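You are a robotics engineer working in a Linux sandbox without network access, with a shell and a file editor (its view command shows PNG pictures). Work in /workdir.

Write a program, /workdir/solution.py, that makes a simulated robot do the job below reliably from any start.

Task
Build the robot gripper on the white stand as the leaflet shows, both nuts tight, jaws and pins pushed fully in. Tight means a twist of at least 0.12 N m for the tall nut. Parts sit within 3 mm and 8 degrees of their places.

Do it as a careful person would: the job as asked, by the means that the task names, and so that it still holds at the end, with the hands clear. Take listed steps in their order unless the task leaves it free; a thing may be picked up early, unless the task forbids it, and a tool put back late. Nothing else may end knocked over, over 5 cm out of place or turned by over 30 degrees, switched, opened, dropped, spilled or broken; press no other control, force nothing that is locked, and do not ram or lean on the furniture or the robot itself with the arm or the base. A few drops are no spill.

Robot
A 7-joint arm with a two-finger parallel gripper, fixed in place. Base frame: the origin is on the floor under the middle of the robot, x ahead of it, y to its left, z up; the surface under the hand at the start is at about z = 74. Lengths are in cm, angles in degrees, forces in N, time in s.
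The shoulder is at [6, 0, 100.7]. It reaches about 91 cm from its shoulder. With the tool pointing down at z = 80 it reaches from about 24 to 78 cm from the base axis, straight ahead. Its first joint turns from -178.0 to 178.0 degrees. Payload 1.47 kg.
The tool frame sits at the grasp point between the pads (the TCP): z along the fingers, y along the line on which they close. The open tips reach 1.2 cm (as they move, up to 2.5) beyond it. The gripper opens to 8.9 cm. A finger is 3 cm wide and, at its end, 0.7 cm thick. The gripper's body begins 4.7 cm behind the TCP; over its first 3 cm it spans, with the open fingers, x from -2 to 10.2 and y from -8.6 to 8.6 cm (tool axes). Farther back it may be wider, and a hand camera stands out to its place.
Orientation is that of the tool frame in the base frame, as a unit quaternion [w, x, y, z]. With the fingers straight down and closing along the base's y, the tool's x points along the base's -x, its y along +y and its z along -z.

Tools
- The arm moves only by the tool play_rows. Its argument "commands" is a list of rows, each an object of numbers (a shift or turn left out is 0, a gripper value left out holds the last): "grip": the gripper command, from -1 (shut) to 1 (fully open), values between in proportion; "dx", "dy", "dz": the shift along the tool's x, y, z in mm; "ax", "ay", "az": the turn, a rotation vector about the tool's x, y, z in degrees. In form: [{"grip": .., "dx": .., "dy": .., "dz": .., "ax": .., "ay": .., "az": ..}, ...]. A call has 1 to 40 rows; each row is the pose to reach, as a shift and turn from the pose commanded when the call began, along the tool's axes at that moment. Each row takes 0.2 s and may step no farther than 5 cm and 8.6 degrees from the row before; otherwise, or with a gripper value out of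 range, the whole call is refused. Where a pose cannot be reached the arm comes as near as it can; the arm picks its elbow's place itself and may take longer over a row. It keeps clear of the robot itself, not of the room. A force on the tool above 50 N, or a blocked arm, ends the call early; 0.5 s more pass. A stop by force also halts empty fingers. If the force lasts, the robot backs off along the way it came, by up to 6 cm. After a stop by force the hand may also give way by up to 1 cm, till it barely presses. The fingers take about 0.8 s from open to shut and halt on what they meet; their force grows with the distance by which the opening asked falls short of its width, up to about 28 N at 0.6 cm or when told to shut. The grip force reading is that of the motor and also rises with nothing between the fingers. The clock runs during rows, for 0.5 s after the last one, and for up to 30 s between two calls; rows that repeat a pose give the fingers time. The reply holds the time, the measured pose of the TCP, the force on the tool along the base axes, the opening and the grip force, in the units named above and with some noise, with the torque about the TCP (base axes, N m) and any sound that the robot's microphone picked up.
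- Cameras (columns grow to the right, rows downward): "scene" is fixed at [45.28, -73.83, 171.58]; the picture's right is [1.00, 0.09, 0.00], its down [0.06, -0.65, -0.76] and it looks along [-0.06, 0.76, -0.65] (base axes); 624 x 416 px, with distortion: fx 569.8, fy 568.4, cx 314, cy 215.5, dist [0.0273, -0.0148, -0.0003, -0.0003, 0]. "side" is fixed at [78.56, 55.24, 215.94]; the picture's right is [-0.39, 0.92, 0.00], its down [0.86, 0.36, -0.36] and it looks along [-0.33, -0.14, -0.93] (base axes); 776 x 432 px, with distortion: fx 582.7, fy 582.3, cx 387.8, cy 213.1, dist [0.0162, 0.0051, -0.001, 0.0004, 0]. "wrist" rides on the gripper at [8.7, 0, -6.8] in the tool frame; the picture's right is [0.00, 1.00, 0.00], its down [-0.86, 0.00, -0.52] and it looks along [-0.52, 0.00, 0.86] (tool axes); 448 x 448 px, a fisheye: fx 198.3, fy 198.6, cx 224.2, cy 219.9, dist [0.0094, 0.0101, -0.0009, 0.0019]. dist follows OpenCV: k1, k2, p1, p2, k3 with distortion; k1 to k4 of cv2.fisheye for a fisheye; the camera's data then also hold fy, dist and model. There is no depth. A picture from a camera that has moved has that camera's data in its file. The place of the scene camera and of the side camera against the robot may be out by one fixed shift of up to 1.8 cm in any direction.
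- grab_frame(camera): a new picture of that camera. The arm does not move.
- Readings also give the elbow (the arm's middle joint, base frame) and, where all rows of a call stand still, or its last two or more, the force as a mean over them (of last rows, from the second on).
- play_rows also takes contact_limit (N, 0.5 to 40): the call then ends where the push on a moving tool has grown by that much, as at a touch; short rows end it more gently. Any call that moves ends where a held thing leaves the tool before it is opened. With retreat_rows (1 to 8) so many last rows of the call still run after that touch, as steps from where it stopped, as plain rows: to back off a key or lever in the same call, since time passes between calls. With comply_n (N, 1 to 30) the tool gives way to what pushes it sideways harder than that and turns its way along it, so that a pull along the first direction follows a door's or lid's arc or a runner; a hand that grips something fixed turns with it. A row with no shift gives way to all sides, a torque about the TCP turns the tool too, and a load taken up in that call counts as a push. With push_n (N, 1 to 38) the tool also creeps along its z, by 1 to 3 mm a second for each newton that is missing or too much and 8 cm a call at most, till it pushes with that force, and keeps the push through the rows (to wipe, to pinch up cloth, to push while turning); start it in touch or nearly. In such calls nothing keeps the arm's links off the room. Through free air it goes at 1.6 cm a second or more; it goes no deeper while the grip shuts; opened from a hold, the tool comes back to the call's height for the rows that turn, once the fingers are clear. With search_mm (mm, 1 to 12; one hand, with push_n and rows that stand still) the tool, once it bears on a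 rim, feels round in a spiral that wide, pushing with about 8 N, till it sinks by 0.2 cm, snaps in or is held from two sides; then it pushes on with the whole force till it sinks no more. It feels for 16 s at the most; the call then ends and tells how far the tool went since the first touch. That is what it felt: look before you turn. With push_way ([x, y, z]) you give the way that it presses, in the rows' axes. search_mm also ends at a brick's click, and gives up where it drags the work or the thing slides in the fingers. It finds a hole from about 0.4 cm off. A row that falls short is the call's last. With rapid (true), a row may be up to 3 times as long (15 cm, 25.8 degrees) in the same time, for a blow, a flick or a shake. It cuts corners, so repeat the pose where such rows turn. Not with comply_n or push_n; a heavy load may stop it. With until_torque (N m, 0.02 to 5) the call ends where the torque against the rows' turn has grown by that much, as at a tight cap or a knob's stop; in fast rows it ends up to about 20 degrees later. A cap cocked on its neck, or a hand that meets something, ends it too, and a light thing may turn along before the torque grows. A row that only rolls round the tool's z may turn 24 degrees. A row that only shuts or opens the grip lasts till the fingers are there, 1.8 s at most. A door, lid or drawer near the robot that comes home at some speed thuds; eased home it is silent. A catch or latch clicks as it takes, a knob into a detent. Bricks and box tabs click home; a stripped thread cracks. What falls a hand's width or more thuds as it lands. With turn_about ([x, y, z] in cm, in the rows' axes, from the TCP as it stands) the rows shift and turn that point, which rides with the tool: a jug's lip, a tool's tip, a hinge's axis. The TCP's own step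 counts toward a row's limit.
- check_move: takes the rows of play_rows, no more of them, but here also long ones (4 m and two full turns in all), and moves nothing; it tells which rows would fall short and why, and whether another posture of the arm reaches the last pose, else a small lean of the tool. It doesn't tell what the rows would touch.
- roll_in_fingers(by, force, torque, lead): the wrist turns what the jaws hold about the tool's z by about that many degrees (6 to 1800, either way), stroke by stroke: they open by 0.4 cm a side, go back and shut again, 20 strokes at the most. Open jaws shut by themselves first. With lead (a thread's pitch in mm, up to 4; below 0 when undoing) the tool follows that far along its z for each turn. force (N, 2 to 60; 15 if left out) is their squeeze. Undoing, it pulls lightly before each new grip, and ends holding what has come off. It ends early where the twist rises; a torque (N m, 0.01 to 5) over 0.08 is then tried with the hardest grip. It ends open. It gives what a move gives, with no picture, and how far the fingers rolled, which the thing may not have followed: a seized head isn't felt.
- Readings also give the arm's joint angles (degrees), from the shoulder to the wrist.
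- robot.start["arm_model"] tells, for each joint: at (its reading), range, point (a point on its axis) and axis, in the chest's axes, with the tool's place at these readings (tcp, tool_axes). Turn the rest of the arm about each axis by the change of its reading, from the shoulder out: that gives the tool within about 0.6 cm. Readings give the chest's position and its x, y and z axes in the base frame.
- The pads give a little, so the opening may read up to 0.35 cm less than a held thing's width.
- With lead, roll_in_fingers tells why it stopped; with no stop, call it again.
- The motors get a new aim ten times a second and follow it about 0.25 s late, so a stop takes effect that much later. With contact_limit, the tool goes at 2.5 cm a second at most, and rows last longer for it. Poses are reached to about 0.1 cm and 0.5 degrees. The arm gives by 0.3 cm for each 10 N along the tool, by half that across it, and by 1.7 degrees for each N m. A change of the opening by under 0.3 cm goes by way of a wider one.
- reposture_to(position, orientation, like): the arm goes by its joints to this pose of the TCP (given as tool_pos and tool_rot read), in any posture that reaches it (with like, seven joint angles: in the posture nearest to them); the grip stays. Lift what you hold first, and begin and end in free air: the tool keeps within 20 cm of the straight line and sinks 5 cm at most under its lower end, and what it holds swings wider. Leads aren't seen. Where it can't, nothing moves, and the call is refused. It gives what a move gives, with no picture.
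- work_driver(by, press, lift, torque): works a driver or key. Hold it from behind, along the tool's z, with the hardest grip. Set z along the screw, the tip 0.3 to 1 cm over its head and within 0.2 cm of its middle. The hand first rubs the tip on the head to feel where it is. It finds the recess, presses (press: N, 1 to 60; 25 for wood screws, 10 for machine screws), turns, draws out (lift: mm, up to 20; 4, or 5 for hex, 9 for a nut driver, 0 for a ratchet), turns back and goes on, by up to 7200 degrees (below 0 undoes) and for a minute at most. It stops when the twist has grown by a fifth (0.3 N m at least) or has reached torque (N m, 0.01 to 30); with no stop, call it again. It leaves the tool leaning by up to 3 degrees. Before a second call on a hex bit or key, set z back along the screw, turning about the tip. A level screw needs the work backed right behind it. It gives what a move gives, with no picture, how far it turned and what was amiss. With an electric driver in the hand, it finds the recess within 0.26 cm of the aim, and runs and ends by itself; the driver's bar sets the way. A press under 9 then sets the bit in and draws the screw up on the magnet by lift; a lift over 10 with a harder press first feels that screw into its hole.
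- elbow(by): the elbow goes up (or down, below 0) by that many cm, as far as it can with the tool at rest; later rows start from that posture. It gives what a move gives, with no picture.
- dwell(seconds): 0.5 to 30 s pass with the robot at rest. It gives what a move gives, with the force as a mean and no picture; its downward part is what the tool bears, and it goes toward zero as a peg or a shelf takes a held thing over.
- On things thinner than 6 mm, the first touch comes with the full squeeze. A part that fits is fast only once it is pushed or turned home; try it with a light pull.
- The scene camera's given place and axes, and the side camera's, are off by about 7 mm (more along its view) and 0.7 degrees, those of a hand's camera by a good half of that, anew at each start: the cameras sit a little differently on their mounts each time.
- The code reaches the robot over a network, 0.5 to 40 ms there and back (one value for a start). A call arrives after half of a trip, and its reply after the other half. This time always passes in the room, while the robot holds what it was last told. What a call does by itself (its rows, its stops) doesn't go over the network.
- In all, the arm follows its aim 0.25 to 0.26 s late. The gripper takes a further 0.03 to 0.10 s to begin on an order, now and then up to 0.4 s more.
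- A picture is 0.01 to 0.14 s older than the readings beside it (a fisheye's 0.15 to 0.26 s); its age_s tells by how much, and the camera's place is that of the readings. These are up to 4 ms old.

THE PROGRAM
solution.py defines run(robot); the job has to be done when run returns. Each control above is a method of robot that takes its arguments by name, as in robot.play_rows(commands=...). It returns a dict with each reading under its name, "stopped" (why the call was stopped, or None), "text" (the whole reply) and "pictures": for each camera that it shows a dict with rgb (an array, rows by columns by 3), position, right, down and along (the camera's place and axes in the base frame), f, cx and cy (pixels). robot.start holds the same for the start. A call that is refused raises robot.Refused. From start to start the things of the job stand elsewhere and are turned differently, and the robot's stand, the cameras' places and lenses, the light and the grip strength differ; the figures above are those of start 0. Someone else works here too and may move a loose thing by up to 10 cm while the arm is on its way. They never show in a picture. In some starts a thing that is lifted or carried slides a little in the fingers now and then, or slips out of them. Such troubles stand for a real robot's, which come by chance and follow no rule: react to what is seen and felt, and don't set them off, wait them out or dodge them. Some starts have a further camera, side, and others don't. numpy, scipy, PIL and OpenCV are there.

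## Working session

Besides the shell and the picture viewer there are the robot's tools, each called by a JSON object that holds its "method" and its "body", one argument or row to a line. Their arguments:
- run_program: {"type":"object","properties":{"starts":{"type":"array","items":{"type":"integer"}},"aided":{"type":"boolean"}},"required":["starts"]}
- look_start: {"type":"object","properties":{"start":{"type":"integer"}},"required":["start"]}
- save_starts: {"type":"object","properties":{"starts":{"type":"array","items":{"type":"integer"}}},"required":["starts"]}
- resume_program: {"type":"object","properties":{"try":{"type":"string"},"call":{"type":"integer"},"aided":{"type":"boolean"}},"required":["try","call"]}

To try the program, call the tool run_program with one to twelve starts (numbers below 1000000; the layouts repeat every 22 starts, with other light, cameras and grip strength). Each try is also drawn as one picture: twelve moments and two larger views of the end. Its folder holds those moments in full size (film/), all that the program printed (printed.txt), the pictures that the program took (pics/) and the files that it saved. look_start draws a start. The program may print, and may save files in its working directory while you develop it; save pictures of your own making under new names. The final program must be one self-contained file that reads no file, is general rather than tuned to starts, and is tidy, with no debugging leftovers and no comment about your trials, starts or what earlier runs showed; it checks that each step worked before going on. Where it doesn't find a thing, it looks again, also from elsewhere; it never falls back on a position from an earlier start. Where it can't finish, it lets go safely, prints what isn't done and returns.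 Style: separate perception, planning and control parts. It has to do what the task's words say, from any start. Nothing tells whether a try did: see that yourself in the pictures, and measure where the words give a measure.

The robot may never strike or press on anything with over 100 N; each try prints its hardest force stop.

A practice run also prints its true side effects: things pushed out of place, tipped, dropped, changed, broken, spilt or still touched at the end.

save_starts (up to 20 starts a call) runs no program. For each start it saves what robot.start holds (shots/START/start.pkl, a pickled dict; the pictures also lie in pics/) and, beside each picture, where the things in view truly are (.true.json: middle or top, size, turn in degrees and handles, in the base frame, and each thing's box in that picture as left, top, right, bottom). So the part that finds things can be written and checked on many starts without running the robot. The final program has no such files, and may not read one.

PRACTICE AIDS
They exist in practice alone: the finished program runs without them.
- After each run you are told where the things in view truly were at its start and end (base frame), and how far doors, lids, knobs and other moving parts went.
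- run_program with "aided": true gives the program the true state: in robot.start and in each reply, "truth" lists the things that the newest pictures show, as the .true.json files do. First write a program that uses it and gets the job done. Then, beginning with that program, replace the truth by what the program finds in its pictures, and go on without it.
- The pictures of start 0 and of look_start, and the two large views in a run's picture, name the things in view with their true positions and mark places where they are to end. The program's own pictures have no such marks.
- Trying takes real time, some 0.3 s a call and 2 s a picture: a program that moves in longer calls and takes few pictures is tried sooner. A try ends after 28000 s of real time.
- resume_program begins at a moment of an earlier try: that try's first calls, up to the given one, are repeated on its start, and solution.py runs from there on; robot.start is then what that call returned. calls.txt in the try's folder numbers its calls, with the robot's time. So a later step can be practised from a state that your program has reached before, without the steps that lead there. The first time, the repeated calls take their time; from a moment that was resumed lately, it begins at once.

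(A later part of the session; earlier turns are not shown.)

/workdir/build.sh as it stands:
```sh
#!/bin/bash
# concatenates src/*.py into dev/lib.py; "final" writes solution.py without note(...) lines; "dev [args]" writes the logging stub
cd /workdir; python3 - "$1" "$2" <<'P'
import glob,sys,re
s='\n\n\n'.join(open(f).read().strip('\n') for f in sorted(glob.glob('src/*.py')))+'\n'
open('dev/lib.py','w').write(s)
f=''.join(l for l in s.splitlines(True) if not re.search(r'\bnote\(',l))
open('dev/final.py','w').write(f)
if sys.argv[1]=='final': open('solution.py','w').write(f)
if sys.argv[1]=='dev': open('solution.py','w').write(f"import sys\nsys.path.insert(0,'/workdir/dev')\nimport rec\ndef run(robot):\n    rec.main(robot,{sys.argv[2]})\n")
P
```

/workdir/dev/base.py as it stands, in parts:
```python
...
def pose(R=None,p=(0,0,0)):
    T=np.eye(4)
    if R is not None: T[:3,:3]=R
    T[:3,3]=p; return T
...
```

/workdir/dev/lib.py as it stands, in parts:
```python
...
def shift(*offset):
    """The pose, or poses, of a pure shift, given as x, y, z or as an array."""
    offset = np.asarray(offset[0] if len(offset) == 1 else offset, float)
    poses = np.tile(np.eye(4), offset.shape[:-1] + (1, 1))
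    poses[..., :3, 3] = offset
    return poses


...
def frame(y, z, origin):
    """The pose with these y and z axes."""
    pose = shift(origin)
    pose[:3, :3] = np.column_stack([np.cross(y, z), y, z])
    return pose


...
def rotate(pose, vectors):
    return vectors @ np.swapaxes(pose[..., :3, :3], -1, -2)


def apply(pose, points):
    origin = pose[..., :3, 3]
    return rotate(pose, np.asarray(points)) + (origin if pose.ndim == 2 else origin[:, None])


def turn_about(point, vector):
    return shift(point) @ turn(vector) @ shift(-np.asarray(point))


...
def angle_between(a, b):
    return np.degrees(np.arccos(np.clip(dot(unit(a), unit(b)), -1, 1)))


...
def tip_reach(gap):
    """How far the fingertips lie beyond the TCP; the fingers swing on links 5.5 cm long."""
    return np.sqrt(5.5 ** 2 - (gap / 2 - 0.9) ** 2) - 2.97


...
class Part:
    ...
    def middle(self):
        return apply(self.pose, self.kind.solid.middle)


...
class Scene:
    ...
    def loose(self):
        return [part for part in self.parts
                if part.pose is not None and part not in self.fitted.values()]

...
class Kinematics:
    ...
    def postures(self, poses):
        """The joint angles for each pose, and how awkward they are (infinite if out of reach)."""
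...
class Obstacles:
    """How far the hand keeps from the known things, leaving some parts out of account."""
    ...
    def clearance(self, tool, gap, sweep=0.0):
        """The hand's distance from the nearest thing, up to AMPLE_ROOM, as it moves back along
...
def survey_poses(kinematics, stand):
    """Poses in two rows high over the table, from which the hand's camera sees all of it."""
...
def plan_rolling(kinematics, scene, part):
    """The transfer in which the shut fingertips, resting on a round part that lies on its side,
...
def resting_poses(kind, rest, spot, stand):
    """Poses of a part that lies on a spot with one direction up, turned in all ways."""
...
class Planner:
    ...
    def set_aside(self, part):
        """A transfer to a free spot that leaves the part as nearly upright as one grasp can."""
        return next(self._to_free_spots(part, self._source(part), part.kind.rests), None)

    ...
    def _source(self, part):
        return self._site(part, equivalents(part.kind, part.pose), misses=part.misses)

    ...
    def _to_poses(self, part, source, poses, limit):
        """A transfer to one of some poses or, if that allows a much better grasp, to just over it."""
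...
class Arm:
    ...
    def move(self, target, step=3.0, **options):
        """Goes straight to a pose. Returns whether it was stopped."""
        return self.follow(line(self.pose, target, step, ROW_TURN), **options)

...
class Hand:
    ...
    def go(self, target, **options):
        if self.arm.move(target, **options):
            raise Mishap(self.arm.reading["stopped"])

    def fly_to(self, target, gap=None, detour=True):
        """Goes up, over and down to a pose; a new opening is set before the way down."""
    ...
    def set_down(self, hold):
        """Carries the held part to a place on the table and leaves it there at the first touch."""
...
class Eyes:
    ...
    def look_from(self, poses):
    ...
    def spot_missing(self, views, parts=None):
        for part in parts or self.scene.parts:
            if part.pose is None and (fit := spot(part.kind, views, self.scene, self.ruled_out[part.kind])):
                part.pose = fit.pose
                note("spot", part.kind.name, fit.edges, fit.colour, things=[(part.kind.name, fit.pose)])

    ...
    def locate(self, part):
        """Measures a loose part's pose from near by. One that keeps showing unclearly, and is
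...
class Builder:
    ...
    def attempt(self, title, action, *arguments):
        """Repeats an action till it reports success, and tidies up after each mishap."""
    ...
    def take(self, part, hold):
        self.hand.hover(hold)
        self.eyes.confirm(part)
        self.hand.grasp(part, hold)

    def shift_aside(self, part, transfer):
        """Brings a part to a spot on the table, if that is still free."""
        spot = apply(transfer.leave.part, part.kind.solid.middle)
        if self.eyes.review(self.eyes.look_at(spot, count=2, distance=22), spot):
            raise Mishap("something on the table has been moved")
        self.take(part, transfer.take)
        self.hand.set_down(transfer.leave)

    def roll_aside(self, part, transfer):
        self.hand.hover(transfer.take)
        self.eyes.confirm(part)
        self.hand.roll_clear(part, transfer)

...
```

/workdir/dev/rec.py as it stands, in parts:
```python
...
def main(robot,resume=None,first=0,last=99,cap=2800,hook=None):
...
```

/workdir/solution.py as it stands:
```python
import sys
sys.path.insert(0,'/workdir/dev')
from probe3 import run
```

```bash
cd /workdir; grep -v " stroke " runs/032_start3015/log.txt | cut -c1-170
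```

```text
#0 c492 t1178 cpu3 spot pin 0.64 0.65 TRUE[0.11 0.03 0.01] tilt 34/90
#1 c492 t1178 cpu4 spot pin 0.57 0.65 TRUE[-0.06  0.01  0.01] tilt 71/90
#2 c492 t1178 cpu4 spot nut 0.55 0.82 TRUE[-0.11 -0.02  0.  ] tilt 90/90
#3 c492 t1178 cpu7 spot jaw 0.50 0.62 TRUE[-0.03  0.03 -0.  ] tilt 0/0
#4 c492 t1178 cpu8 spot jaw 0.49 0.30 TRUE[-0.06  0.   -0.  ] tilt 0/0
#5 c492 t1178 cpu8 STEP -1 surveyed 211
#6 c492 t1178 cpu8 STEP 8 back nut 211
#7 c505 t1202 cpu9 unsure nut 0.45 0.89 TRUE[-0.05 -0.04  0.  ] tilt 90/90
#8 c505 t1202 cpu9 locate nut 0.46 0.89 0.11 33.76 TRUE[-0.05 -0.04  0.  ] tilt 90/90
#9 c505 t1202 cpu11 spot nut 0.32 0.66 TRUE[-0.1  -0.94  0.12] tilt 90/71
#10 c505 t1202 cpu11 MISHAP the nut is not where it was seen
#11 c518 t1219 cpu12 unsure nut 0.49 0.89 TRUE[-0.05 -0.05  0.  ] tilt 90/90
#12 c518 t1219 cpu12 locate nut 0.50 0.89 3.46 176.52 TRUE[-0.05 -0.05  0.  ] tilt 90/90
#13 c518 t1219 cpu13 plan nut False 1.79 0.00 12.00 12.00
#14 c524 t1226 cpu13 before 0.55 0.90 0.88 TRUE[-0.05 -0.05  0.  ] tilt 90/90
#15 c526 t1233 cpu13 onpart [-0.15 -0.13 -0.02] [-1.1, -0.1, 3.8]
#16 c527 t1237 cpu13 rolled [-0.14 -0.12 -0.03] [-0.5, 0.3, 4.0] None
#17 c544 t1258 cpu14 spot nut 0.60 0.94 TRUE[-0.06 -0.    0.  ] tilt 90/90
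#18 c562 t1277 cpu15 unsure nut 0.54 0.94 TRUE[-0.06 -0.02  0.  ] tilt 90/90
#19 c562 t1277 cpu15 locate nut 0.54 0.94 0.04 16.75 TRUE[-0.06 -0.02  0.  ] tilt 90/90
#20 c562 t1277 cpu16 plan nut False 3.72 1.60 15.00 0.00
#21 c573 t1292 cpu17 before 0.49 0.87 1.00 TRUE[-0.06 -0.02  0.  ] tilt 90/90
#22 c575 t1295 cpu17 shut 1.63 1.60 [ 0.15  0.01 -0.09] [-0.8, 0.0, -0.3]
#23 c592 t1319 cpu18 unsure nut 0.53 0.94 TRUE[ 0.01 -0.02  0.  ] tilt 90/90
#24 c592 t1319 cpu18 locate nut 0.53 0.94 0.09 159.39 TRUE[ 0.01 -0.02  0.  ] tilt 90/90
#25 c592 t1319 cpu18 plan nut False 7.87 1.60 30.00 60.00
#26 c603 t1332 cpu19 before 0.51 0.71 1.00 TRUE[ 0.01 -0.02  0.  ] tilt 90/90
#27 c605 t1335 cpu19 shut 1.61 1.60 [-0.   -0.04  0.04] [0.3, 0.1, 0.0]
#28 c606 t1336 cpu19 nocarry True [-10.5  42.5  -1.3  83.5  -5.   83.4  -9.6]
#29 c634 t1373 cpu20 locate nut 0.68 0.86 0.01 13.12 TRUE[ 0.02  0.03 -0.  ] tilt 0/0
#30 c634 t1373 cpu20 plan nut True 0.11 1.60 0.00 0.00
#31 c640 t1380 cpu20 before 0.68 0.81 1.00 TRUE[ 0.02  0.03 -0.  ] tilt 0/0
#32 c642 t1384 cpu20 shut 1.62 1.60 [-0.09  0.16  0.05] [0.3, -0.8, -0.5]
#33 c646 t1390 cpu22 ready 1.62 TRUE[-0.06 -0.05 -0.01] tilt 0/0
#34 c649 t1396 cpu22 in True -0.00 [0.6, -0.1, 0.4]
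#35 c650 t1398 cpu22 push -0.01 [-3.2, 1.5, 8.4] None
#36 c653 t1462 cpu22 roll 1050.00 None [ 0.    0.01 -0.04]
#37 c655 t1532 cpu22 roll 1080.00 None [-0.02 -0.01 -0.25]
#38 c657 t1554 cpu22 roll 32.00 the twist at the wrist rose to the torque asked for [-0.04 -0.04 -0.05]
#49 c709 t1639 cpu23 support jaw guide [ 0.06 -0.01 -0.  ] -0.14 TRUE[ 0.   -0.04  0.01] tilt 0/0
#50 c709 t1639 cpu23 check 0.68 0.81 1.00 [0.07 0.02 0.05] TRUE[-0.01  0.03 -0.07] tilt 0/0
#51 c709 t1639 cpu23 STEP 9 right jaw 211
#52 c709 t1639 cpu23 END ['right jaw', 'left jaw']
```

```bash
cd /workdir/dev; cat > probe3.py <<'E'
from rec import *
import rec
def hook(b):
    note=lib.note;sc,K,P=b.scene,b.kinematics,b.planner
    b.arm.pose=b.arm.measured
    for p in sc.loose():
        if p.kind.name in('nut','jaw','pin'):p.pose=None
    b.eyes.spot_missing(b.eyes.look_from(survey_poses(K,sc.stand)))
    p=max((p for p in sc.loose() if p.kind.name=='pin'),key=lambda p:p.middle[0])
    for F,pt,w in((sc.stand,(-10.6,-6,-3),-X),(sc.stand,(-2,-5.6,-3),Y),(sc.leaflet,(-8,-.8,0),Y),(sc.stand,(-2,5.6,-3),-Y)):
        pt,w=apply(F,np.array(pt,float)),rotate(F,w)
        def stage():
            b.eyes.locate(p)
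            poses=resting_poses(p.kind,X,pt-3.0*w,F);poses=poses[np.abs(poses[:,:3,2]@w)<.1]
            t=P._to_poses(p,P._source(p),poses,np.inf)
            if not t:note('nostage');return True
            b.take(p,t.take);b.hand.set_down(t.leave)
            c=pt-3*w+.7*Z
            tools=[turn_about(c-1.0*w-.3*Z,-l*np.cross(Z,w))@frame(s*w,-Z,c-1.7*w+(tip_reach(0)-.3+1.4*np.sin(np.radians(l))*.6)*Z) for l in(0,15,25) for s in(1,-1)]
            ob=Obstacles(sc,p)
            tools=[t for t in tools if np.isfinite(K.postures(t)[1]) and min(ob.clearance(shift(k*w)@t,0,3) for k in(0,2.3))>0]
            if not tools:note('nopush');return True
            b.hand.fly_to(tools[0]@shift(-3.5*Z),0);b.arm.move(tools[0],step=.5,contact_limit=4);b.arm.move(shift(2.6*w)@tools[0],step=.1,contact_limit=2)
            b.hand.go(shift(-.4*w)@b.arm.pose,step=.2);b.hand.go(b.arm.pose@shift(-3.5*Z));p.pose=shift(2.3*w)@p.pose
            return True
        def free():
            b.eyes.locate(p);note('at',(p.middle-pt)@w,p.pose[:3,2]@w)
            t=P.set_aside(p) if done else None
            if t:note('aside',t.cost,t.take.width);b.shift_aside(p,t);return True
            done.append(1)
            t=plan_rolling(K,sc,p);note('rollplan',t and t.cost,t and angle_between(t.take.tool[:3,2],-Z))
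            if t:b.roll_aside(p,t)
        done=[];note('CASE',pt);b.attempt('s',stage);b.attempt('f',free)
    raise Done
def run(robot):rec.main(robot,resume='031',first=8,last=9,cap=2400,hook=hook)
E
```

```text
(no output)
```

{"method": "resume_program", "body": {
  "try": "030_start3015",
  "call": 731,
  "aided": true
}}

```text
start 3015: the program ran to its end; ended at 1779 s after 433 calls; force stops 0; side effects: none; picture: runs/033_start3015/film.png
truly, at the start (base frame, cm): adapter plate middle [50.0, 12.9, 75.5], turned -122.0 degrees; flat gasket middle [49.4, 27.6, 75.8], turned -95.0 degrees; gripper housing middle [33.5, 28.3, 76.0], turned 21.0 degrees; return spring middle [37.4, 14.0, 75.4], turned 61.0 degrees; gripper piston middle [30.9, 8.7, 75.7], turned -50.0 degrees; piston sensor middle [66.9, 35.9, 76.2], turned -94.0 degrees; jaw guide middle [43.1, -45.9, 75.0], turned -105.0 degrees; base jaw middle [59.4, -7.7, 76.0], turned 72.0 degrees; gripper finger middle [65.2, -31.9, 77.1], turned 1.0 degrees; locking pin middle [37.9, -20.7, 75.5], turned -150.0 degrees; finger pad middle [33.3, 3.4, 75.0], turned -76.0 degrees; base jaw middle [48.4, -28.2, 76.8], turned 73.0 degrees; gripper finger middle [53.2, -20.1, 77.9], turned 23.0 degrees; locking pin middle [61.9, 3.2, 74.7], turned 171.0 degrees; finger pad middle [61.7, -21.8, 75.0], turned 141.0 degrees; tall nut middle [55.0, 3.6, 75.3], turned -34.0 degrees
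truly, at the end (base frame, cm): adapter plate middle [47.0, 3.0, 77.5], turned -90.0 degrees; flat gasket middle [47.0, 2.9, 78.2], turned -90.0 degrees; gripper housing middle [47.0, 1.9, 80.1], turned -91.0 degrees; gripper piston middle [47.0, 2.9, 82.2], turned -63.0 degrees; piston sensor middle [44.4, -0.6, 80.9], turned 152.0 degrees; jaw guide middle [47.0, 2.9, 82.9], turned 90.0 degrees; base jaw middle [59.4, -7.7, 76.0], turned 72.0 degrees; gripper finger middle [65.2, -31.9, 77.1], turned 1.0 degrees; locking pin middle [37.9, -20.7, 75.5], turned -150.0 degrees; finger pad middle [33.3, 3.4, 75.0], turned -76.0 degrees; base jaw middle [48.4, -28.2, 76.8], turned 73.0 degrees; gripper finger middle [53.2, -20.1, 77.9], turned 23.0 degrees; locking pin middle [53.9, 19.2, 75.5], turned -150.0 degrees; finger pad middle [61.7, -21.8, 75.0], turned 141.0 degrees; tall nut middle [66.8, -1.5, 74.8], turned 175.0 degrees; tall nut middle [44.0, 3.0, 83.9], turned -76.0 degrees
```

```bash
cd /workdir; grep -v " unsure \| before " runs/033_start3015/log.txt | cut -c1-150
```

```text
#0 c492 t1180 cpu2 spot pin 0.65 0.65 TRUE[0.1  0.03 0.01] tilt 34/90
#1 c492 t1180 cpu3 spot pin 0.57 0.63 TRUE[-0.08  0.01  0.01] tilt 71/90
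#2 c492 t1180 cpu4 spot nut 0.55 0.80 TRUE[-0.12 -0.02  0.  ] tilt 90/90
#3 c492 t1180 cpu6 spot jaw 0.51 0.58 TRUE[-0.02  0.03 -0.  ] tilt 0/0
#4 c492 t1180 cpu7 spot jaw 0.50 0.22 TRUE[-0.06 -0.   -0.  ] tilt 0/0
#5 c492 t1180 cpu7 CASE [41.   13.58 74.  ]
#6 c503 t1198 cpu7 locate pin 0.63 0.80 0.06 23.55 TRUE[-0.05 -0.02  0.01] tilt 71/90
#8 c511 t1213 cpu8 shut 0.50 0.45 [-0.03 -0.02 -0.01] [0.3, -0.3, 0.3]
#9 c518 t1232 cpu8 nopush 
#10 c532 t1249 cpu9 locate pin 0.60 0.80 0.01 17.16 TRUE[-0.06 -0.02  0.01] tilt 56/90
#11 c532 t1249 cpu9 at -3.06 -0.01
#12 c532 t1249 cpu10 rollplan 0.71 0.00
#14 c541 t1268 cpu10 onpart [-0.01  0.06 -0.02] [-0.8, 0.0, 2.2]
#15 c542 t1272 cpu10 rolled [-0.01  0.07  0.  ] [-0.7, 0.6, 5.0] None
#16 c557 t1289 cpu11 spot pin 0.66 0.70 TRUE[-0.05 -0.    0.01] tilt 20/90
#17 c569 t1304 cpu12 locate pin 0.57 0.80 0.02 4.96 TRUE[-0.04 -0.03  0.01] tilt 20/90
#18 c569 t1304 cpu12 at -2.15 0.01
#19 c569 t1304 cpu12 aside 2.30 1.38
#21 c584 t1322 cpu13 shut 1.42 1.38 [0.01 0.07 0.02] [0.4, 0.4, 0.3]
#22 c589 t1331 cpu13 CASE [41.4   4.98 74.  ]
#23 c601 t1346 cpu14 locate pin 0.68 0.62 0.19 161.71 TRUE[ 0.05 -0.1   0.01] tilt 6/90
#25 c609 t1358 cpu15 shut 1.40 1.38 [-0.02 -0.   -0.12] [0.2, -0.4, -0.7]
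#26 c614 t1368 cpu15 nopush 
#27 c629 t1386 cpu16 locate pin 0.68 0.81 0.13 18.55 TRUE[ 0.03 -0.05  0.01] tilt 11/90
#28 c629 t1386 cpu16 at -2.93 0.01
#29 c629 t1386 cpu17 rollplan 2.77 12.00
#31 c638 t1402 cpu17 onpart [0.1  0.12 0.02] [0.4, -1.8, 1.5]
#32 c639 t1406 cpu17 rolled [ 0.08  0.09 -0.01] [-0.6, 1.2, 3.4] None
#33 c655 t1428 cpu18 spot pin 0.69 0.68 TRUE[0.03 0.01 0.01] tilt 79/90
#34 c667 t1442 cpu19 locate pin 0.65 0.78 0.01 9.59 TRUE[0.02 0.02 0.01] tilt 79/90
#35 c667 t1442 cpu19 at -4.02 0.03
#36 c667 t1442 cpu19 aside 2.23 1.38
#38 c684 t1465 cpu20 shut 1.38 1.38 [-0.07  0.   -0.  ] [-0.2, 0.7, -0.1]
#39 c689 t1475 cpu20 CASE [66.27  9.91 74.  ]
#40 c701 t1490 cpu21 locate pin 0.63 0.73 0.06 20.86 TRUE[ 0.   -0.04  0.01] tilt 79/90
#42 c709 t1500 cpu21 shut 1.39 1.38 [-0.04  0.04 -0.06] [0.9, -0.1, -0.2]
#43 c739 t1544 cpu21 locate pin 0.60 0.82 0.01 23.44 TRUE[0.03 0.04 0.01] tilt 86/90
#44 c739 t1544 cpu21 at -0.72 0.01
#45 c739 t1544 cpu22 rollplan 1.52 12.00
#47 c748 t1561 cpu22 onpart [0.05 0.14 0.07] [1.0, -0.3, 3.9]
#48 c749 t1565 cpu22 rolled [ 0.02  0.05 -0.02] [-0.1, -0.1, 3.9] None
#49 c767 t1588 cpu23 spot pin 0.70 0.80 TRUE[-0.01 -0.    0.01] tilt 11/90
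#50 c779 t1602 cpu23 locate pin 0.62 0.83 0.03 23.86 TRUE[0.01 0.   0.01] tilt 11/90
#51 c779 t1602 cpu23 at -1.90 0.01
#52 c779 t1602 cpu23 aside 2.97 1.38
#54 c792 t1622 cpu24 shut 1.38 1.38 [ 0.06 -0.01  0.03] [-0.2, 0.2, 0.2]
#55 c797 t1632 cpu24 CASE [52.6   4.97 74.  ]
#56 c810 t1648 cpu25 locate pin 0.62 0.72 0.14 158.69 TRUE[-0.02 -0.06  0.01] tilt 11/90
#58 c818 t1659 cpu25 shut 1.36 1.38 [ 0.05 -0.11  0.  ] [0.1, 0.4, 0.3]
#59 c843 t1699 cpu26 locate pin 0.66 0.77 0.05 1.24 TRUE[ 0.03 -0.05  0.01] tilt 130/90
#60 c843 t1699 cpu26 at -0.68 0.01
#61 c843 t1699 cpu28 rollplan 0.65 0.00
#63 c851 t1716 cpu28 onpart [ 0.13  0.01 -0.01] [-0.3, 0.6, 2.7]
#64 c852 t1720 cpu28 rolled [ 0.14  0.05 -0.02] [-0.4, -0.1, 2.8] None
#65 c867 t1740 cpu29 spot pin 0.69 0.79 TRUE[ 0.08 -0.04  0.01] tilt 51/90
#66 c876 t1750 cpu30 locate pin 0.67 0.84 0.01 7.38 TRUE[ 0.08 -0.03  0.01] tilt 51/90
#67 c876 t1750 cpu30 at -1.63 -0.00
#68 c876 t1750 cpu32 aside 6.46 4.10
#70 c890 t1770 cpu33 shut 4.10 4.10 [ 0.01  0.03 -0.04] [-0.8, 0.2, 0.3]
#71 c895 t1779 cpu33 END ['back nut', 'right jaw']
```

```bash
cd /workdir; ./build.sh final; cp solution.py dev/final_v4.py; python3 - <<'E'
import ast,re
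s=open('solution.py').read();t=ast.parse(s)
names=[n.name for n in ast.walk(t) if isinstance(n,(ast.FunctionDef,ast.ClassDef))]+[x.id for n in t.body if isinstance(n,ast.Assign) for x in ast.walk(n.targets[0]) if isinstance(x,ast.Name)]
print('unused',[n for n in set(names) if len(re.findall(r'\b'+n+r'\b',s))<2])
print(len(s.splitlines()),max(map(len,s.splitlines())),re.findall(r'.*(?:\bnote\b|\bopen\(|pickle|truth|print\().*',s))
E
python3 -c "import solution"; rm -rf __pycache__
```

```text
unused []
2754 113 ['                print(f"{title}: {mishap}")', '        print("Not done: " + ", ".join(undone) if undone else "The gripper is built.")']
```

{"method": "run_program", "body": {
  "starts": [4004,4005,4006,4007,4008,4009,4010,4011,4012,4013,4014]
}}

```text
start 4004: the program ran to its end; ended at 1939 s after 1126 calls; force stops 0; side effects: none; picture: runs/034_start4004/film.png
truly, at the start (base frame, cm): adapter plate middle [32.5, 56.6, 75.3], turned 112.0 degrees; flat gasket middle [19.1, 54.6, 75.6], turned -39.0 degrees; gripper housing middle [15.1, 74.1, 76.6], turned 88.0 degrees; return spring middle [24.6, 42.8, 75.4], turned -150.0 degrees; gripper piston middle [20.4, 32.4, 75.7], turned 149.0 degrees; piston sensor middle [11.7, 41.2, 76.2], turned 0.0 degrees; jaw guide middle [64.3, 3.7, 75.0], turned -140.0 degrees; base jaw middle [70.1, 23.8, 76.0], turned -48.0 degrees; gripper finger middle [42.4, 48.5, 77.1], turned 48.0 degrees; locking pin middle [46.5, 16.6, 75.5], turned -64.0 degrees; finger pad middle [46.9, 37.7, 75.4], turned 59.0 degrees; base jaw middle [18.7, 39.2, 76.5], turned -167.0 degrees; gripper finger middle [31.6, 25.5, 75.0], turned 46.0 degrees; locking pin middle [55.3, 24.8, 75.5], turned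 69.0 degrees; finger pad middle [59.6, 37.9, 75.0], turned -66.0 degrees; tall nut middle [52.7, -1.7, 75.3], turned 3.0 degrees
truly, at the end (base frame, cm): adapter plate middle [34.6, 39.0, 77.5], turned 135.0 degrees; flat gasket middle [34.7, 38.8, 78.2], turned -45.0 degrees; gripper housing middle [35.4, 38.2, 80.1], turned -45.0 degrees; return spring middle [34.6, 38.9, 79.7], turned 103.0 degrees; gripper piston middle [34.6, 38.9, 82.2], turned 146.0 degrees; piston sensor middle [35.2, 34.5, 80.9], turned 59.0 degrees; jaw guide middle [34.6, 38.9, 82.9], turned -45.0 degrees; base jaw middle [33.0, 40.6, 84.6], turned -46.0 degrees; gripper finger middle [36.3, 37.3, 88.0], turned -46.0 degrees; locking pin middle [32.5, 40.1, 85.7], turned -51.0 degrees; finger pad middle [35.8, 37.7, 90.4], turned -46.0 degrees; base jaw middle [36.2, 37.3, 84.6], turned -46.0 degrees; gripper finger middle [33.0, 40.6, 88.0], turned 134.0 degrees; locking pin middle [35.8, 36.8, 85.7], turned -45.0 degrees; finger pad middle [33.4, 40.2, 90.4], turned 134.0 degrees; tall nut middle [36.8, 41.0, 83.9], turned 41.0 degrees
left jaw: the part has slipped out of the fingers
left finger: the part has slipped out of the fingers
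left pad: the part has slipped out of the fingers
The gripper is built.

start 4005: the program ran to its end; ended at 1658 s after 920 calls; force stops 0; side effects: none; picture: runs/034_start4005/film.png
truly, at the start (base frame, cm): adapter plate middle [50.0, 12.9, 75.5], turned -122.0 degrees; flat gasket middle [49.4, 27.6, 75.8], turned -95.0 degrees; gripper housing middle [33.5, 28.3, 76.0], turned 21.0 degrees; return spring middle [37.4, 14.0, 75.4], turned 61.0 degrees; gripper piston middle [30.9, 8.7, 75.7], turned -50.0 degrees; piston sensor middle [66.9, 35.9, 76.2], turned -94.0 degrees; jaw guide middle [43.1, -45.9, 75.0], turned -105.0 degrees; base jaw middle [59.4, -7.7, 76.0], turned 72.0 degrees; gripper finger middle [65.2, -31.9, 77.1], turned 1.0 degrees; locking pin middle [37.9, -20.7, 75.5], turned -150.0 degrees; finger pad middle [33.3, 3.4, 75.0], turned -76.0 degrees; base jaw middle [48.4, -28.2, 76.8], turned 73.0 degrees; gripper finger middle [53.2, -20.1, 77.9], turned 23.0 degrees; locking pin middle [61.9, 3.2, 74.7], turned 171.0 degrees; finger pad middle [61.7, -21.8, 75.0], turned 141.0 degrees; tall nut middle [55.0, 3.6, 75.3], turned -34.0 degrees
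truly, at the end (base frame, cm): adapter plate middle [47.0, 2.9, 77.5], turned -90.0 degrees; flat gasket middle [47.0, 2.9, 78.2], turned -90.0 degrees; gripper housing middle [47.0, 1.9, 80.1], turned -91.0 degrees; return spring middle [47.0, 2.9, 79.7], turned 13.0 degrees; gripper piston middle [47.0, 3.0, 82.2], turned -59.0 degrees; piston sensor middle [44.2, -0.5, 80.9], turned 142.0 degrees; jaw guide middle [47.1, 3.0, 82.9], turned 90.0 degrees; base jaw middle [47.1, 0.7, 84.6], turned 90.0 degrees; gripper finger middle [47.1, 5.4, 88.0], turned 90.0 degrees; locking pin middle [46.5, 5.3, 85.7], turned -88.0 degrees; finger pad middle [47.1, 1.3, 90.4], turned -90.0 degrees; base jaw middle [47.1, 5.3, 84.6], turned -90.0 degrees; gripper finger middle [47.1, 0.7, 88.0], turned -90.0 degrees; locking pin middle [46.5, 0.7, 85.7], turned -90.0 degrees; finger pad middle [47.1, 4.8, 90.4], turned 90.0 degrees; tall nut middle [44.0, 3.0, 83.9], turned -62.0 degrees
The gripper is built.

start 4006: the program ran to its end; ended at 1899 s after 1088 calls; force stops 0; side effects: none; picture: runs/034_start4006/film.png
truly, at the start (base frame, cm): adapter plate middle [11.5, 44.5, 75.1], turned -50.0 degrees; flat gasket middle [21.9, 56.8, 75.6], turned -38.0 degrees; gripper housing middle [8.1, 54.0, 76.6], turned 52.0 degrees; return spring middle [4.4, 65.9, 74.8], turned -156.0 degrees; gripper piston middle [42.1, 47.3, 75.7], turned 161.0 degrees; piston sensor middle [17.6, 36.1, 76.2], turned 79.0 degrees; jaw guide middle [54.5, 21.0, 75.8], turned -36.0 degrees; base jaw middle [32.0, 22.7, 76.0], turned 159.0 degrees; gripper finger middle [33.1, 20.7, 76.7], turned 135.0 degrees; locking pin middle [58.3, -0.8, 75.0], turned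 17.0 degrees; finger pad middle [66.4, 3.2, 75.0], turned 25.0 degrees; base jaw middle [61.8, 34.7, 76.0], turned -141.0 degrees; gripper finger middle [30.6, 28.2, 77.1], turned 22.0 degrees; locking pin middle [75.5, 17.2, 74.7], turned -50.0 degrees; finger pad middle [48.8, 10.1, 75.8], turned -159.0 degrees; tall nut middle [40.1, 6.5, 75.3], turned -11.0 degrees
truly, at the end (base frame, cm): adapter plate middle [38.2, 35.4, 77.5], turned -45.0 degrees; flat gasket middle [38.1, 35.4, 78.2], turned 135.0 degrees; gripper housing middle [39.0, 34.7, 80.1], turned -45.0 degrees; return spring middle [38.2, 35.4, 79.7], turned -121.0 degrees; gripper piston middle [38.2, 35.4, 82.2], turned 103.0 degrees; piston sensor middle [38.8, 31.0, 80.9], turned -35.0 degrees; jaw guide middle [38.2, 35.4, 82.9], turned 135.0 degrees; base jaw middle [39.8, 33.8, 84.6], turned -45.0 degrees; gripper finger middle [36.6, 37.1, 88.0], turned 135.0 degrees; locking pin middle [36.1, 36.7, 85.7], turned -47.0 degrees; finger pad middle [37.0, 36.7, 90.4], turned 135.0 degrees; base jaw middle [36.6, 37.1, 84.6], turned 135.0 degrees; gripper finger middle [39.9, 33.8, 88.0], turned -45.0 degrees; locking pin middle [39.4, 33.3, 85.7], turned -42.0 degrees; finger pad middle [39.4, 34.2, 90.4], turned -45.0 degrees; tall nut middle [40.3, 37.5, 83.9], turned 5.0 degrees
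spring: the part has slipped out of the fingers
The gripper is built.

start 4007: the program ran to its end; ended at 1660 s after 922 calls; force stops 0; side effects: none; picture: runs/034_start4007/film.png
truly, at the start (base frame, cm): adapter plate middle [50.9, 38.7, 74.5], turned 144.0 degrees; flat gasket middle [29.6, 51.1, 75.6], turned -45.0 degrees; gripper housing middle [11.1, 48.3, 76.6], turned 105.0 degrees; return spring middle [47.2, 27.6, 75.5], turned -75.0 degrees; gripper piston middle [30.2, 74.9, 75.7], turned 69.0 degrees; piston sensor middle [30.2, 61.1, 76.2], turned 5.0 degrees; jaw guide middle [32.4, 24.3, 75.0], turned -16.0 degrees; base jaw middle [24.0, 44.2, 76.8], turned 85.0 degrees; gripper finger middle [63.0, -11.5, 77.1], turned 53.0 degrees; locking pin middle [73.8, 3.5, 74.7], turned -86.0 degrees; finger pad middle [52.8, 8.3, 75.8], turned 166.0 degrees; base jaw middle [69.4, 24.7, 76.0], turned -157.0 degrees; gripper finger middle [39.6, 17.2, 77.1], turned 35.0 degrees; locking pin middle [63.7, 17.5, 75.5], turned -43.0 degrees; finger pad middle [49.1, 2.8, 75.5], turned 84.0 degrees; tall nut middle [53.0, 22.8, 76.1], turned -131.0 degrees
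truly, at the end (base frame, cm): adapter plate middle [41.7, 31.8, 77.5], turned 135.0 degrees; flat gasket middle [41.7, 31.8, 78.2], turned 135.0 degrees; gripper housing middle [42.5, 31.1, 80.1], turned -45.0 degrees; return spring middle [41.9, 32.0, 79.7], turned -11.0 degrees; gripper piston middle [41.7, 31.9, 82.3], turned -34.0 degrees; piston sensor middle [42.4, 27.4, 80.9], turned 66.0 degrees; jaw guide middle [41.8, 31.9, 82.9], turned -45.0 degrees; base jaw middle [43.3, 30.3, 84.6], turned -46.0 degrees; gripper finger middle [40.1, 33.6, 88.0], turned 134.0 degrees; locking pin middle [39.7, 33.2, 85.7], turned -48.0 degrees; finger pad middle [43.0, 30.7, 90.4], turned -46.0 degrees; base jaw middle [40.1, 33.6, 84.6], turned -46.0 degrees; gripper finger middle [43.4, 30.3, 88.0], turned -46.0 degrees; locking pin middle [42.9, 29.8, 85.7], turned 139.0 degrees; finger pad middle [40.5, 33.2, 90.4], turned 134.0 degrees; tall nut middle [39.6, 29.7, 83.9], turned -144.0 degrees
left jaw: the fingers met something on their way to the part
The gripper is built.

start 4008: the program ran to its end; ended at 2160 s after 1258 calls; force stops 0; side effects: none; picture: runs/034_start4008/film.png
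truly, at the start (base frame, cm): adapter plate middle [29.0, 36.9, 75.0], turned 47.0 degrees; flat gasket middle [26.3, 58.3, 75.8], turned -39.0 degrees; gripper housing middle [18.0, 63.1, 76.6], turned 138.0 degrees; return spring middle [33.4, 68.0, 74.8], turned -53.0 degrees; gripper piston middle [26.8, 48.1, 76.5], turned 29.0 degrees; piston sensor middle [47.3, 50.9, 76.2], turned -4.0 degrees; jaw guide middle [77.9, 27.9, 75.0], turned 54.0 degrees; base jaw middle [32.3, 29.9, 76.0], turned -122.0 degrees; gripper finger middle [46.0, 11.1, 77.1], turned 172.0 degrees; locking pin middle [34.8, 43.7, 74.7], turned -68.0 degrees; finger pad middle [59.6, 1.5, 75.8], turned 51.0 degrees; base jaw middle [45.1, 26.5, 76.8], turned 156.0 degrees; gripper finger middle [51.8, 4.3, 77.1], turned 105.0 degrees; locking pin middle [56.6, 22.7, 75.5], turned -85.0 degrees; finger pad middle [73.4, 13.0, 75.4], turned 78.0 degrees; tall nut middle [62.6, 12.6, 76.1], turned 159.0 degrees
truly, at the end (base frame, cm): adapter plate middle [41.7, 38.9, 77.5], turned 135.0 degrees; flat gasket middle [41.7, 38.8, 78.2], turned -45.0 degrees; gripper housing middle [42.5, 38.1, 80.1], turned -46.0 degrees; return spring middle [41.7, 38.9, 79.7], turned -39.0 degrees; gripper piston middle [41.7, 38.9, 82.2], turned 10.0 degrees; piston sensor middle [42.3, 34.4, 80.9], turned 76.0 degrees; jaw guide middle [41.7, 38.9, 82.9], turned -45.0 degrees; base jaw middle [40.1, 40.7, 84.6], turned 135.0 degrees; gripper finger middle [43.4, 37.4, 88.0], turned -46.0 degrees; locking pin middle [42.9, 36.9, 85.7], turned 135.0 degrees; finger pad middle [40.6, 40.3, 90.4], turned 134.0 degrees; base jaw middle [43.4, 37.3, 84.6], turned -46.0 degrees; gripper finger middle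 [40.1, 40.7, 88.0], turned 135.0 degrees; locking pin middle [39.7, 40.2, 85.7], turned -50.0 degrees; finger pad middle [43.0, 37.8, 90.4], turned -46.0 degrees; tall nut middle [39.6, 36.8, 83.9], turned 170.0 degrees
housing: the part has slipped out of the fingers
right finger: the part has slid too far in the fingers
right finger: the finger is not where it was seen
left finger: the part has slipped out of the fingers
left finger: the part has slipped out of the fingers
right pin: the part has slipped out of the fingers
right pin: the part has slipped out of the fingers
The gripper is built.

start 4009: the program ran to its end; ended at 1855 s after 1061 calls; force stops 0; side effects: none; picture: runs/034_start4009/film.png
truly, at the start (base frame, cm): adapter plate middle [37.3, 16.5, 74.5], turned 29.0 degrees; flat gasket middle [30.7, 48.4, 75.8], turned -45.0 degrees; gripper housing middle [16.9, 50.3, 76.6], turned -7.0 degrees; return spring middle [50.3, 19.5, 75.4], turned -44.0 degrees; gripper piston middle [35.8, 44.0, 76.5], turned 163.0 degrees; piston sensor middle [58.1, 36.0, 76.2], turned -44.0 degrees; jaw guide middle [66.0, 22.2, 75.7], turned 157.0 degrees; base jaw middle [32.8, 28.2, 76.4], turned -45.0 degrees; gripper finger middle [52.5, 38.9, 77.1], turned 154.0 degrees; locking pin middle [70.4, -1.5, 75.5], turned -21.0 degrees; finger pad middle [58.7, 31.1, 75.0], turned 10.0 degrees; base jaw middle [59.9, 13.8, 76.8], turned -173.0 degrees; gripper finger middle [84.3, 4.3, 75.0], turned 69.0 degrees; locking pin middle [66.6, -12.5, 74.7], turned -129.0 degrees; finger pad middle [83.0, -2.4, 75.0], turned 100.0 degrees; tall nut middle [58.9, -10.6, 75.3], turned 163.0 degrees
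truly, at the end (base frame, cm): adapter plate middle [45.3, 28.3, 77.5], turned 135.0 degrees; flat gasket middle [45.3, 28.3, 78.2], turned -45.0 degrees; gripper housing middle [46.1, 27.6, 80.1], turned -45.0 degrees; return spring middle [45.4, 28.3, 79.7], turned 72.0 degrees; gripper piston middle [45.2, 28.4, 82.3], turned 126.0 degrees; piston sensor middle [45.9, 23.9, 80.9], turned -75.0 degrees; jaw guide middle [45.2, 28.3, 82.9], turned 135.0 degrees; base jaw middle [46.8, 26.8, 84.6], turned -45.0 degrees; gripper finger middle [46.9, 26.8, 88.0], turned -45.0 degrees; locking pin middle [46.4, 26.4, 85.7], turned -45.0 degrees; finger pad middle [46.5, 27.2, 90.4], turned -45.0 degrees; base jaw middle [43.5, 30.1, 84.6], turned 135.0 degrees; gripper finger middle [43.5, 30.1, 88.0], turned 135.0 degrees; locking pin middle [43.1, 29.7, 85.7], turned 131.0 degrees; finger pad middle [44.0, 29.7, 90.4], turned 135.0 degrees; tall nut middle [47.4, 30.4, 83.9], turned -177.0 degrees
adapter plate: the part has slipped out of the fingers
left finger: the part has slipped out of the fingers
left pin: the pin has been moved
left pin: the pin is not where it was seen
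The gripper is built.

start 4010: the program ran to its end; ended at 1942 s after 1113 calls; force stops 0; side effects: none; picture: runs/034_start4010/film.png
truly, at the start (base frame, cm): adapter plate middle [57.9, -3.0, 75.3], turned -39.0 degrees; flat gasket middle [61.0, 7.5, 75.8], turned -90.0 degrees; gripper housing middle [57.2, 16.0, 76.6], turned -119.0 degrees; return spring middle [43.0, 15.4, 74.8], turned 165.0 degrees; gripper piston middle [71.8, 15.9, 75.7], turned 121.0 degrees; piston sensor middle [42.7, -21.7, 76.2], turned 11.0 degrees; jaw guide middle [61.0, -35.5, 75.8], turned -90.0 degrees; base jaw middle [66.6, -17.1, 76.0], turned 127.0 degrees; gripper finger middle [48.1, -34.4, 77.9], turned -15.0 degrees; locking pin middle [41.4, -30.7, 74.7], turned -177.0 degrees; finger pad middle [40.1, -48.1, 75.0], turned 172.0 degrees; base jaw middle [41.3, -63.2, 76.0], turned 8.0 degrees; gripper finger middle [58.6, -47.5, 77.9], turned -151.0 degrees; locking pin middle [46.3, -59.9, 74.7], turned 2.0 degrees; finger pad middle [54.3, -41.4, 75.8], turned 7.0 degrees; tall nut middle [53.7, -12.8, 76.3], turned -7.0 degrees
truly, at the end (base frame, cm): adapter plate middle [57.0, -17.1, 77.5], turned -90.0 degrees; flat gasket middle [56.9, -17.0, 78.2], turned -90.0 degrees; gripper housing middle [57.0, -18.1, 80.1], turned -90.0 degrees; return spring middle [57.0, -17.1, 79.7], turned 124.0 degrees; gripper piston middle [57.0, -17.0, 82.2], turned 100.0 degrees; piston sensor middle [54.3, -20.7, 80.9], turned -53.0 degrees; jaw guide middle [57.0, -17.1, 82.9], turned -90.0 degrees; base jaw middle [57.0, -19.3, 84.6], turned 89.0 degrees; gripper finger middle [57.0, -19.3, 88.0], turned -91.0 degrees; locking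 pin middle [56.4, -19.3, 85.7], turned -86.0 degrees; finger pad middle [57.0, -15.3, 90.4], turned 90.0 degrees; base jaw middle [57.0, -14.7, 84.6], turned 90.0 degrees; gripper finger middle [57.0, -14.7, 88.0], turned 90.0 degrees; locking pin middle [56.4, -14.7, 85.7], turned -93.0 degrees; finger pad middle [57.1, -18.8, 90.4], turned -91.0 degrees; tall nut middle [54.0, -17.0, 83.9], turned -1.0 degrees
piston: the piston has been moved
piston: the piston is not where it was seen
The gripper is built.

start 4011: the program ran to its end; ended at 1244 s after 757 calls; force stops 0; side effects: none; picture: runs/034_start4011/film.png
truly, at the start (base frame, cm): adapter plate middle [30.0, 55.9, 75.3], turned -142.0 degrees; flat gasket middle [23.7, 62.6, 75.8], turned -45.0 degrees; gripper housing middle [20.8, 71.3, 76.6], turned 49.0 degrees; return spring middle [12.9, 64.5, 75.6], turned 102.0 degrees; gripper piston middle [7.6, 52.3, 75.7], turned -73.0 degrees; piston sensor middle [43.6, 48.3, 74.7], turned -71.0 degrees; jaw guide middle [48.8, 44.8, 75.6], turned 43.0 degrees; base jaw middle [48.7, 29.2, 76.8], turned 180.0 degrees; gripper finger middle [25.5, 32.4, 77.1], turned -86.0 degrees; locking pin middle [35.9, 33.5, 74.7], turned 52.0 degrees; finger pad middle [70.1, 43.2, 75.0], turned 159.0 degrees; base jaw middle [60.9, 20.5, 76.8], turned -173.0 degrees; gripper finger middle [61.5, 1.9, 77.1], turned 124.0 degrees; locking pin middle [67.7, 29.7, 76.0], turned 175.0 degrees; finger pad middle [73.2, 8.7, 75.0], turned -41.0 degrees; tall nut middle [64.6, 5.5, 75.3], turned -176.0 degrees
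truly, at the end (base frame, cm): adapter plate middle [38.2, 42.5, 77.5], turned 135.0 degrees; flat gasket middle [29.1, 61.1, 74.9], turned -40.0 degrees; gripper housing middle [20.8, 71.3, 76.6], turned 49.0 degrees; return spring middle [12.9, 64.5, 75.6], turned 102.0 degrees; gripper piston middle [7.6, 52.3, 75.7], turned -73.0 degrees; piston sensor middle [43.6, 48.3, 74.7], turned -71.0 degrees; jaw guide middle [53.4, 16.7, 75.8], turned 15.0 degrees; base jaw middle [48.7, 29.2, 76.8], turned 180.0 degrees; gripper finger middle [25.5, 32.4, 77.1], turned -86.0 degrees; locking pin middle [35.9, 33.5, 74.7], turned 52.0 degrees; finger pad middle [70.1, 43.2, 75.0], turned 159.0 degrees; base jaw middle [60.9, 20.5, 76.8], turned -173.0 degrees; gripper finger middle [61.5, 1.9, 77.1], turned 124.0 degrees; locking pin middle [67.7, 29.7, 76.0], turned 175.0 degrees; finger pad middle [73.2, 8.7, 75.0], turned -41.0 degrees; tall nut middle [64.6, 5.5, 75.3], turned -176.0 degrees
adapter plate: the fingers did not close on the part
adapter plate: the adapter is not where it was seen
adapter plate: the part does not sit in its place
adapter plate: the adapter is nowhere to be seen
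adapter plate: the adapter is nowhere to be seen
adapter plate: the adapter is nowhere to be seen
adapter plate: the adapter is nowhere to be seen
adapter plate: the adapter is nowhere to be seen
adapter plate: the adapter is nowhere to be seen
adapter plate: the adapter is nowhere to be seen
adapter plate: the adapter is nowhere to be seen
adapter plate: the adapter is nowhere to be seen
adapter plate: the part does not sit in its place
gasket: the gasket is not where it was seen
gasket: the fingers did not close on the part
gasket: the gasket is not where it was seen
gasket: the guide is not where it was seen
gasket: the guide is not where it was seen
gasket: the gasket is not where it was seen
gasket: the hand has no room at the gasket
gasket: the hand has no room at the gasket
gasket: the hand has no room at the gasket
gasket: the hand has no room at the gasket
gasket: the fingers did not close on the part
gasket: the fingers did not close on the part
gasket: the gasket is not where it was seen
Not done: gasket, housing, sensor, spring, piston, jaw guide, front nut, back nut, right jaw, left jaw, right finger, left finger, right pin, left pin, right pad, left pad

start 4012: the program ran to its end; ended at 1848 s after 1058 calls; force stops 0; side effects: none; picture: runs/034_start4012/film.png
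truly, at the start (base frame, cm): adapter plate middle [28.2, 33.4, 75.0], turned 74.0 degrees; flat gasket middle [37.6, 47.5, 75.8], turned -27.0 degrees; gripper housing middle [20.1, 50.9, 76.6], turned -127.0 degrees; return spring middle [40.3, 38.3, 75.6], turned 163.0 degrees; gripper piston middle [38.0, 21.8, 75.7], turned 3.0 degrees; piston sensor middle [38.1, 33.7, 77.0], turned -50.0 degrees; jaw guide middle [79.8, -2.1, 75.6], turned 79.0 degrees; base jaw middle [50.7, 10.8, 76.8], turned -70.0 degrees; gripper finger middle [63.0, 31.9, 77.1], turned -149.0 degrees; locking pin middle [51.4, 3.3, 74.7], turned -13.0 degrees; finger pad middle [44.8, 16.7, 75.0], turned 108.0 degrees; base jaw middle [62.6, 16.2, 76.8], turned 92.0 degrees; gripper finger middle [59.8, 25.3, 75.8], turned -168.0 degrees; locking pin middle [57.5, 39.5, 74.7], turned -76.0 degrees; finger pad middle [77.5, 9.1, 75.8], turned 83.0 degrees; tall nut middle [57.6, -2.5, 75.3], turned 76.0 degrees
truly, at the end (base frame, cm): adapter plate middle [52.3, 28.3, 77.5], turned 135.0 degrees; flat gasket middle [52.3, 28.2, 78.2], turned -45.0 degrees; gripper housing middle [53.1, 27.5, 80.1], turned -45.0 degrees; return spring middle [52.2, 28.3, 79.7], turned 156.0 degrees; gripper piston middle [52.3, 28.3, 82.2], turned 10.0 degrees; piston sensor middle [53.0, 23.8, 80.9], turned -147.0 degrees; jaw guide middle [52.3, 28.2, 82.9], turned -45.0 degrees; base jaw middle [50.7, 30.0, 84.6], turned 135.0 degrees; gripper finger middle [54.0, 26.7, 88.0], turned -46.0 degrees; locking pin middle [50.3, 29.5, 85.7], turned -47.0 degrees; finger pad middle [53.6, 27.1, 90.4], turned -46.0 degrees; base jaw middle [53.9, 26.7, 84.6], turned -46.0 degrees; gripper finger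 middle [50.7, 30.0, 88.0], turned 135.0 degrees; locking pin middle [53.5, 26.2, 85.7], turned -44.0 degrees; finger pad middle [51.1, 29.6, 90.4], turned 135.0 degrees; tall nut middle [54.4, 30.4, 83.9], turned 92.0 degrees
housing: the part has slipped out of the fingers
left finger: the part has slipped out of the fingers
left pin: the pin has been moved
left pin: the pin is not where it was seen
The gripper is built.

start 4013: the program ran to its end; ended at 1773 s after 1010 calls; force stops 0; side effects: none; picture: runs/034_start4013/film.png
truly, at the start (base frame, cm): adapter plate middle [40.0, 29.2, 75.1], turned -44.0 degrees; flat gasket middle [37.3, 48.6, 75.8], turned -44.0 degrees; gripper housing middle [32.1, 59.5, 76.6], turned -102.0 degrees; return spring middle [26.9, 48.1, 75.6], turned 93.0 degrees; gripper piston middle [62.8, 31.3, 75.7], turned -154.0 degrees; piston sensor middle [43.2, 23.6, 76.2], turned -115.0 degrees; jaw guide middle [48.1, 17.1, 75.5], turned -140.0 degrees; base jaw middle [50.2, 7.1, 76.0], turned -64.0 degrees; gripper finger middle [81.2, -6.9, 77.1], turned 175.0 degrees; locking pin middle [70.6, 8.6, 75.5], turned -131.0 degrees; finger pad middle [56.6, 0.3, 75.0], turned -61.0 degrees; base jaw middle [61.0, 20.9, 76.8], turned 11.0 degrees; gripper finger middle [65.8, -8.8, 77.1], turned 73.0 degrees; locking pin middle [69.7, -13.7, 74.7], turned 103.0 degrees; finger pad middle [72.0, 24.8, 75.4], turned -30.0 degrees; tall nut middle [78.4, -1.1, 76.1], turned -137.0 degrees
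truly, at the end (base frame, cm): adapter plate middle [52.3, 28.3, 77.5], turned -45.0 degrees; flat gasket middle [52.3, 28.3, 78.2], turned -45.0 degrees; gripper housing middle [53.1, 27.5, 80.1], turned -45.0 degrees; return spring middle [52.2, 28.2, 79.7], turned 61.0 degrees; gripper piston middle [52.3, 28.3, 82.2], turned -161.0 degrees; piston sensor middle [52.9, 23.8, 80.9], turned 164.0 degrees; jaw guide middle [52.4, 28.3, 82.9], turned -45.0 degrees; base jaw middle [50.7, 30.0, 84.6], turned 135.0 degrees; gripper finger middle [50.7, 30.1, 88.0], turned 135.0 degrees; locking pin middle [53.5, 26.3, 85.7], turned -46.0 degrees; finger pad middle [51.1, 29.7, 90.4], turned 135.0 degrees; base jaw middle [54.0, 26.7, 84.6], turned -46.0 degrees; gripper finger middle [54.0, 26.7, 88.0], turned -46.0 degrees; locking pin middle [50.3, 29.6, 85.7], turned -47.0 degrees; finger pad middle [53.6, 27.1, 90.4], turned -46.0 degrees; tall nut middle [54.4, 30.4, 83.9], turned -105.0 degrees
front nut: the part has slipped out of the fingers
The gripper is built.

start 4014: the program ran to its end; ended at 1681 s after 946 calls; force stops 0; side effects: none; picture: runs/034_start4014/film.png
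truly, at the start (base frame, cm): adapter plate middle [48.4, 13.5, 75.3], turned -90.0 degrees; flat gasket middle [49.2, 20.9, 75.8], turned -90.0 degrees; gripper housing middle [37.0, 31.6, 76.6], turned 12.0 degrees; return spring middle [40.9, 7.6, 75.3], turned 5.0 degrees; gripper piston middle [56.8, 31.0, 76.5], turned 18.0 degrees; piston sensor middle [29.5, -4.2, 76.2], turned 132.0 degrees; jaw guide middle [37.6, -6.5, 75.5], turned 141.0 degrees; base jaw middle [34.8, 3.4, 76.0], turned 149.0 degrees; gripper finger middle [27.7, -38.1, 75.1], turned -135.0 degrees; locking pin middle [46.6, 5.4, 74.7], turned -60.0 degrees; finger pad middle [30.6, -24.1, 75.0], turned 63.0 degrees; base jaw middle [47.1, -50.5, 76.0], turned -52.0 degrees; gripper finger middle [50.2, -26.5, 77.9], turned 50.0 degrees; locking pin middle [60.3, -8.0, 74.7], turned -148.0 degrees; finger pad middle [40.7, -30.6, 75.8], turned 110.0 degrees; tall nut middle [45.3, -25.3, 76.1], turned -146.0 degrees
truly, at the end (base frame, cm): adapter plate middle [47.0, -2.1, 77.5], turned -90.0 degrees; flat gasket middle [47.0, -2.0, 78.2], turned 90.0 degrees; gripper housing middle [47.1, -3.1, 80.1], turned -90.0 degrees; return spring middle [47.1, -2.0, 79.7], turned 106.0 degrees; gripper piston middle [47.0, -2.0, 82.2], turned -12.0 degrees; piston sensor middle [44.4, -5.7, 80.9], turned 57.0 degrees; jaw guide middle [47.0, -2.1, 82.9], turned -90.0 degrees; base jaw middle [47.0, -4.3, 84.6], turned -91.0 degrees; gripper finger middle [47.1, 0.3, 88.0], turned 90.0 degrees; locking pin middle [46.5, 0.3, 85.7], turned 74.0 degrees; finger pad middle [47.1, -3.8, 90.4], turned -91.0 degrees; base jaw middle [47.1, 0.3, 84.6], turned -90.0 degrees; gripper finger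 middle [47.1, -4.3, 88.0], turned -91.0 degrees; locking pin middle [46.4, -4.3, 85.7], turned -91.0 degrees; finger pad middle [47.1, -0.2, 90.4], turned 90.0 degrees; tall nut middle [50.0, -2.0, 83.9], turned -136.0 degrees
The gripper is built.
```

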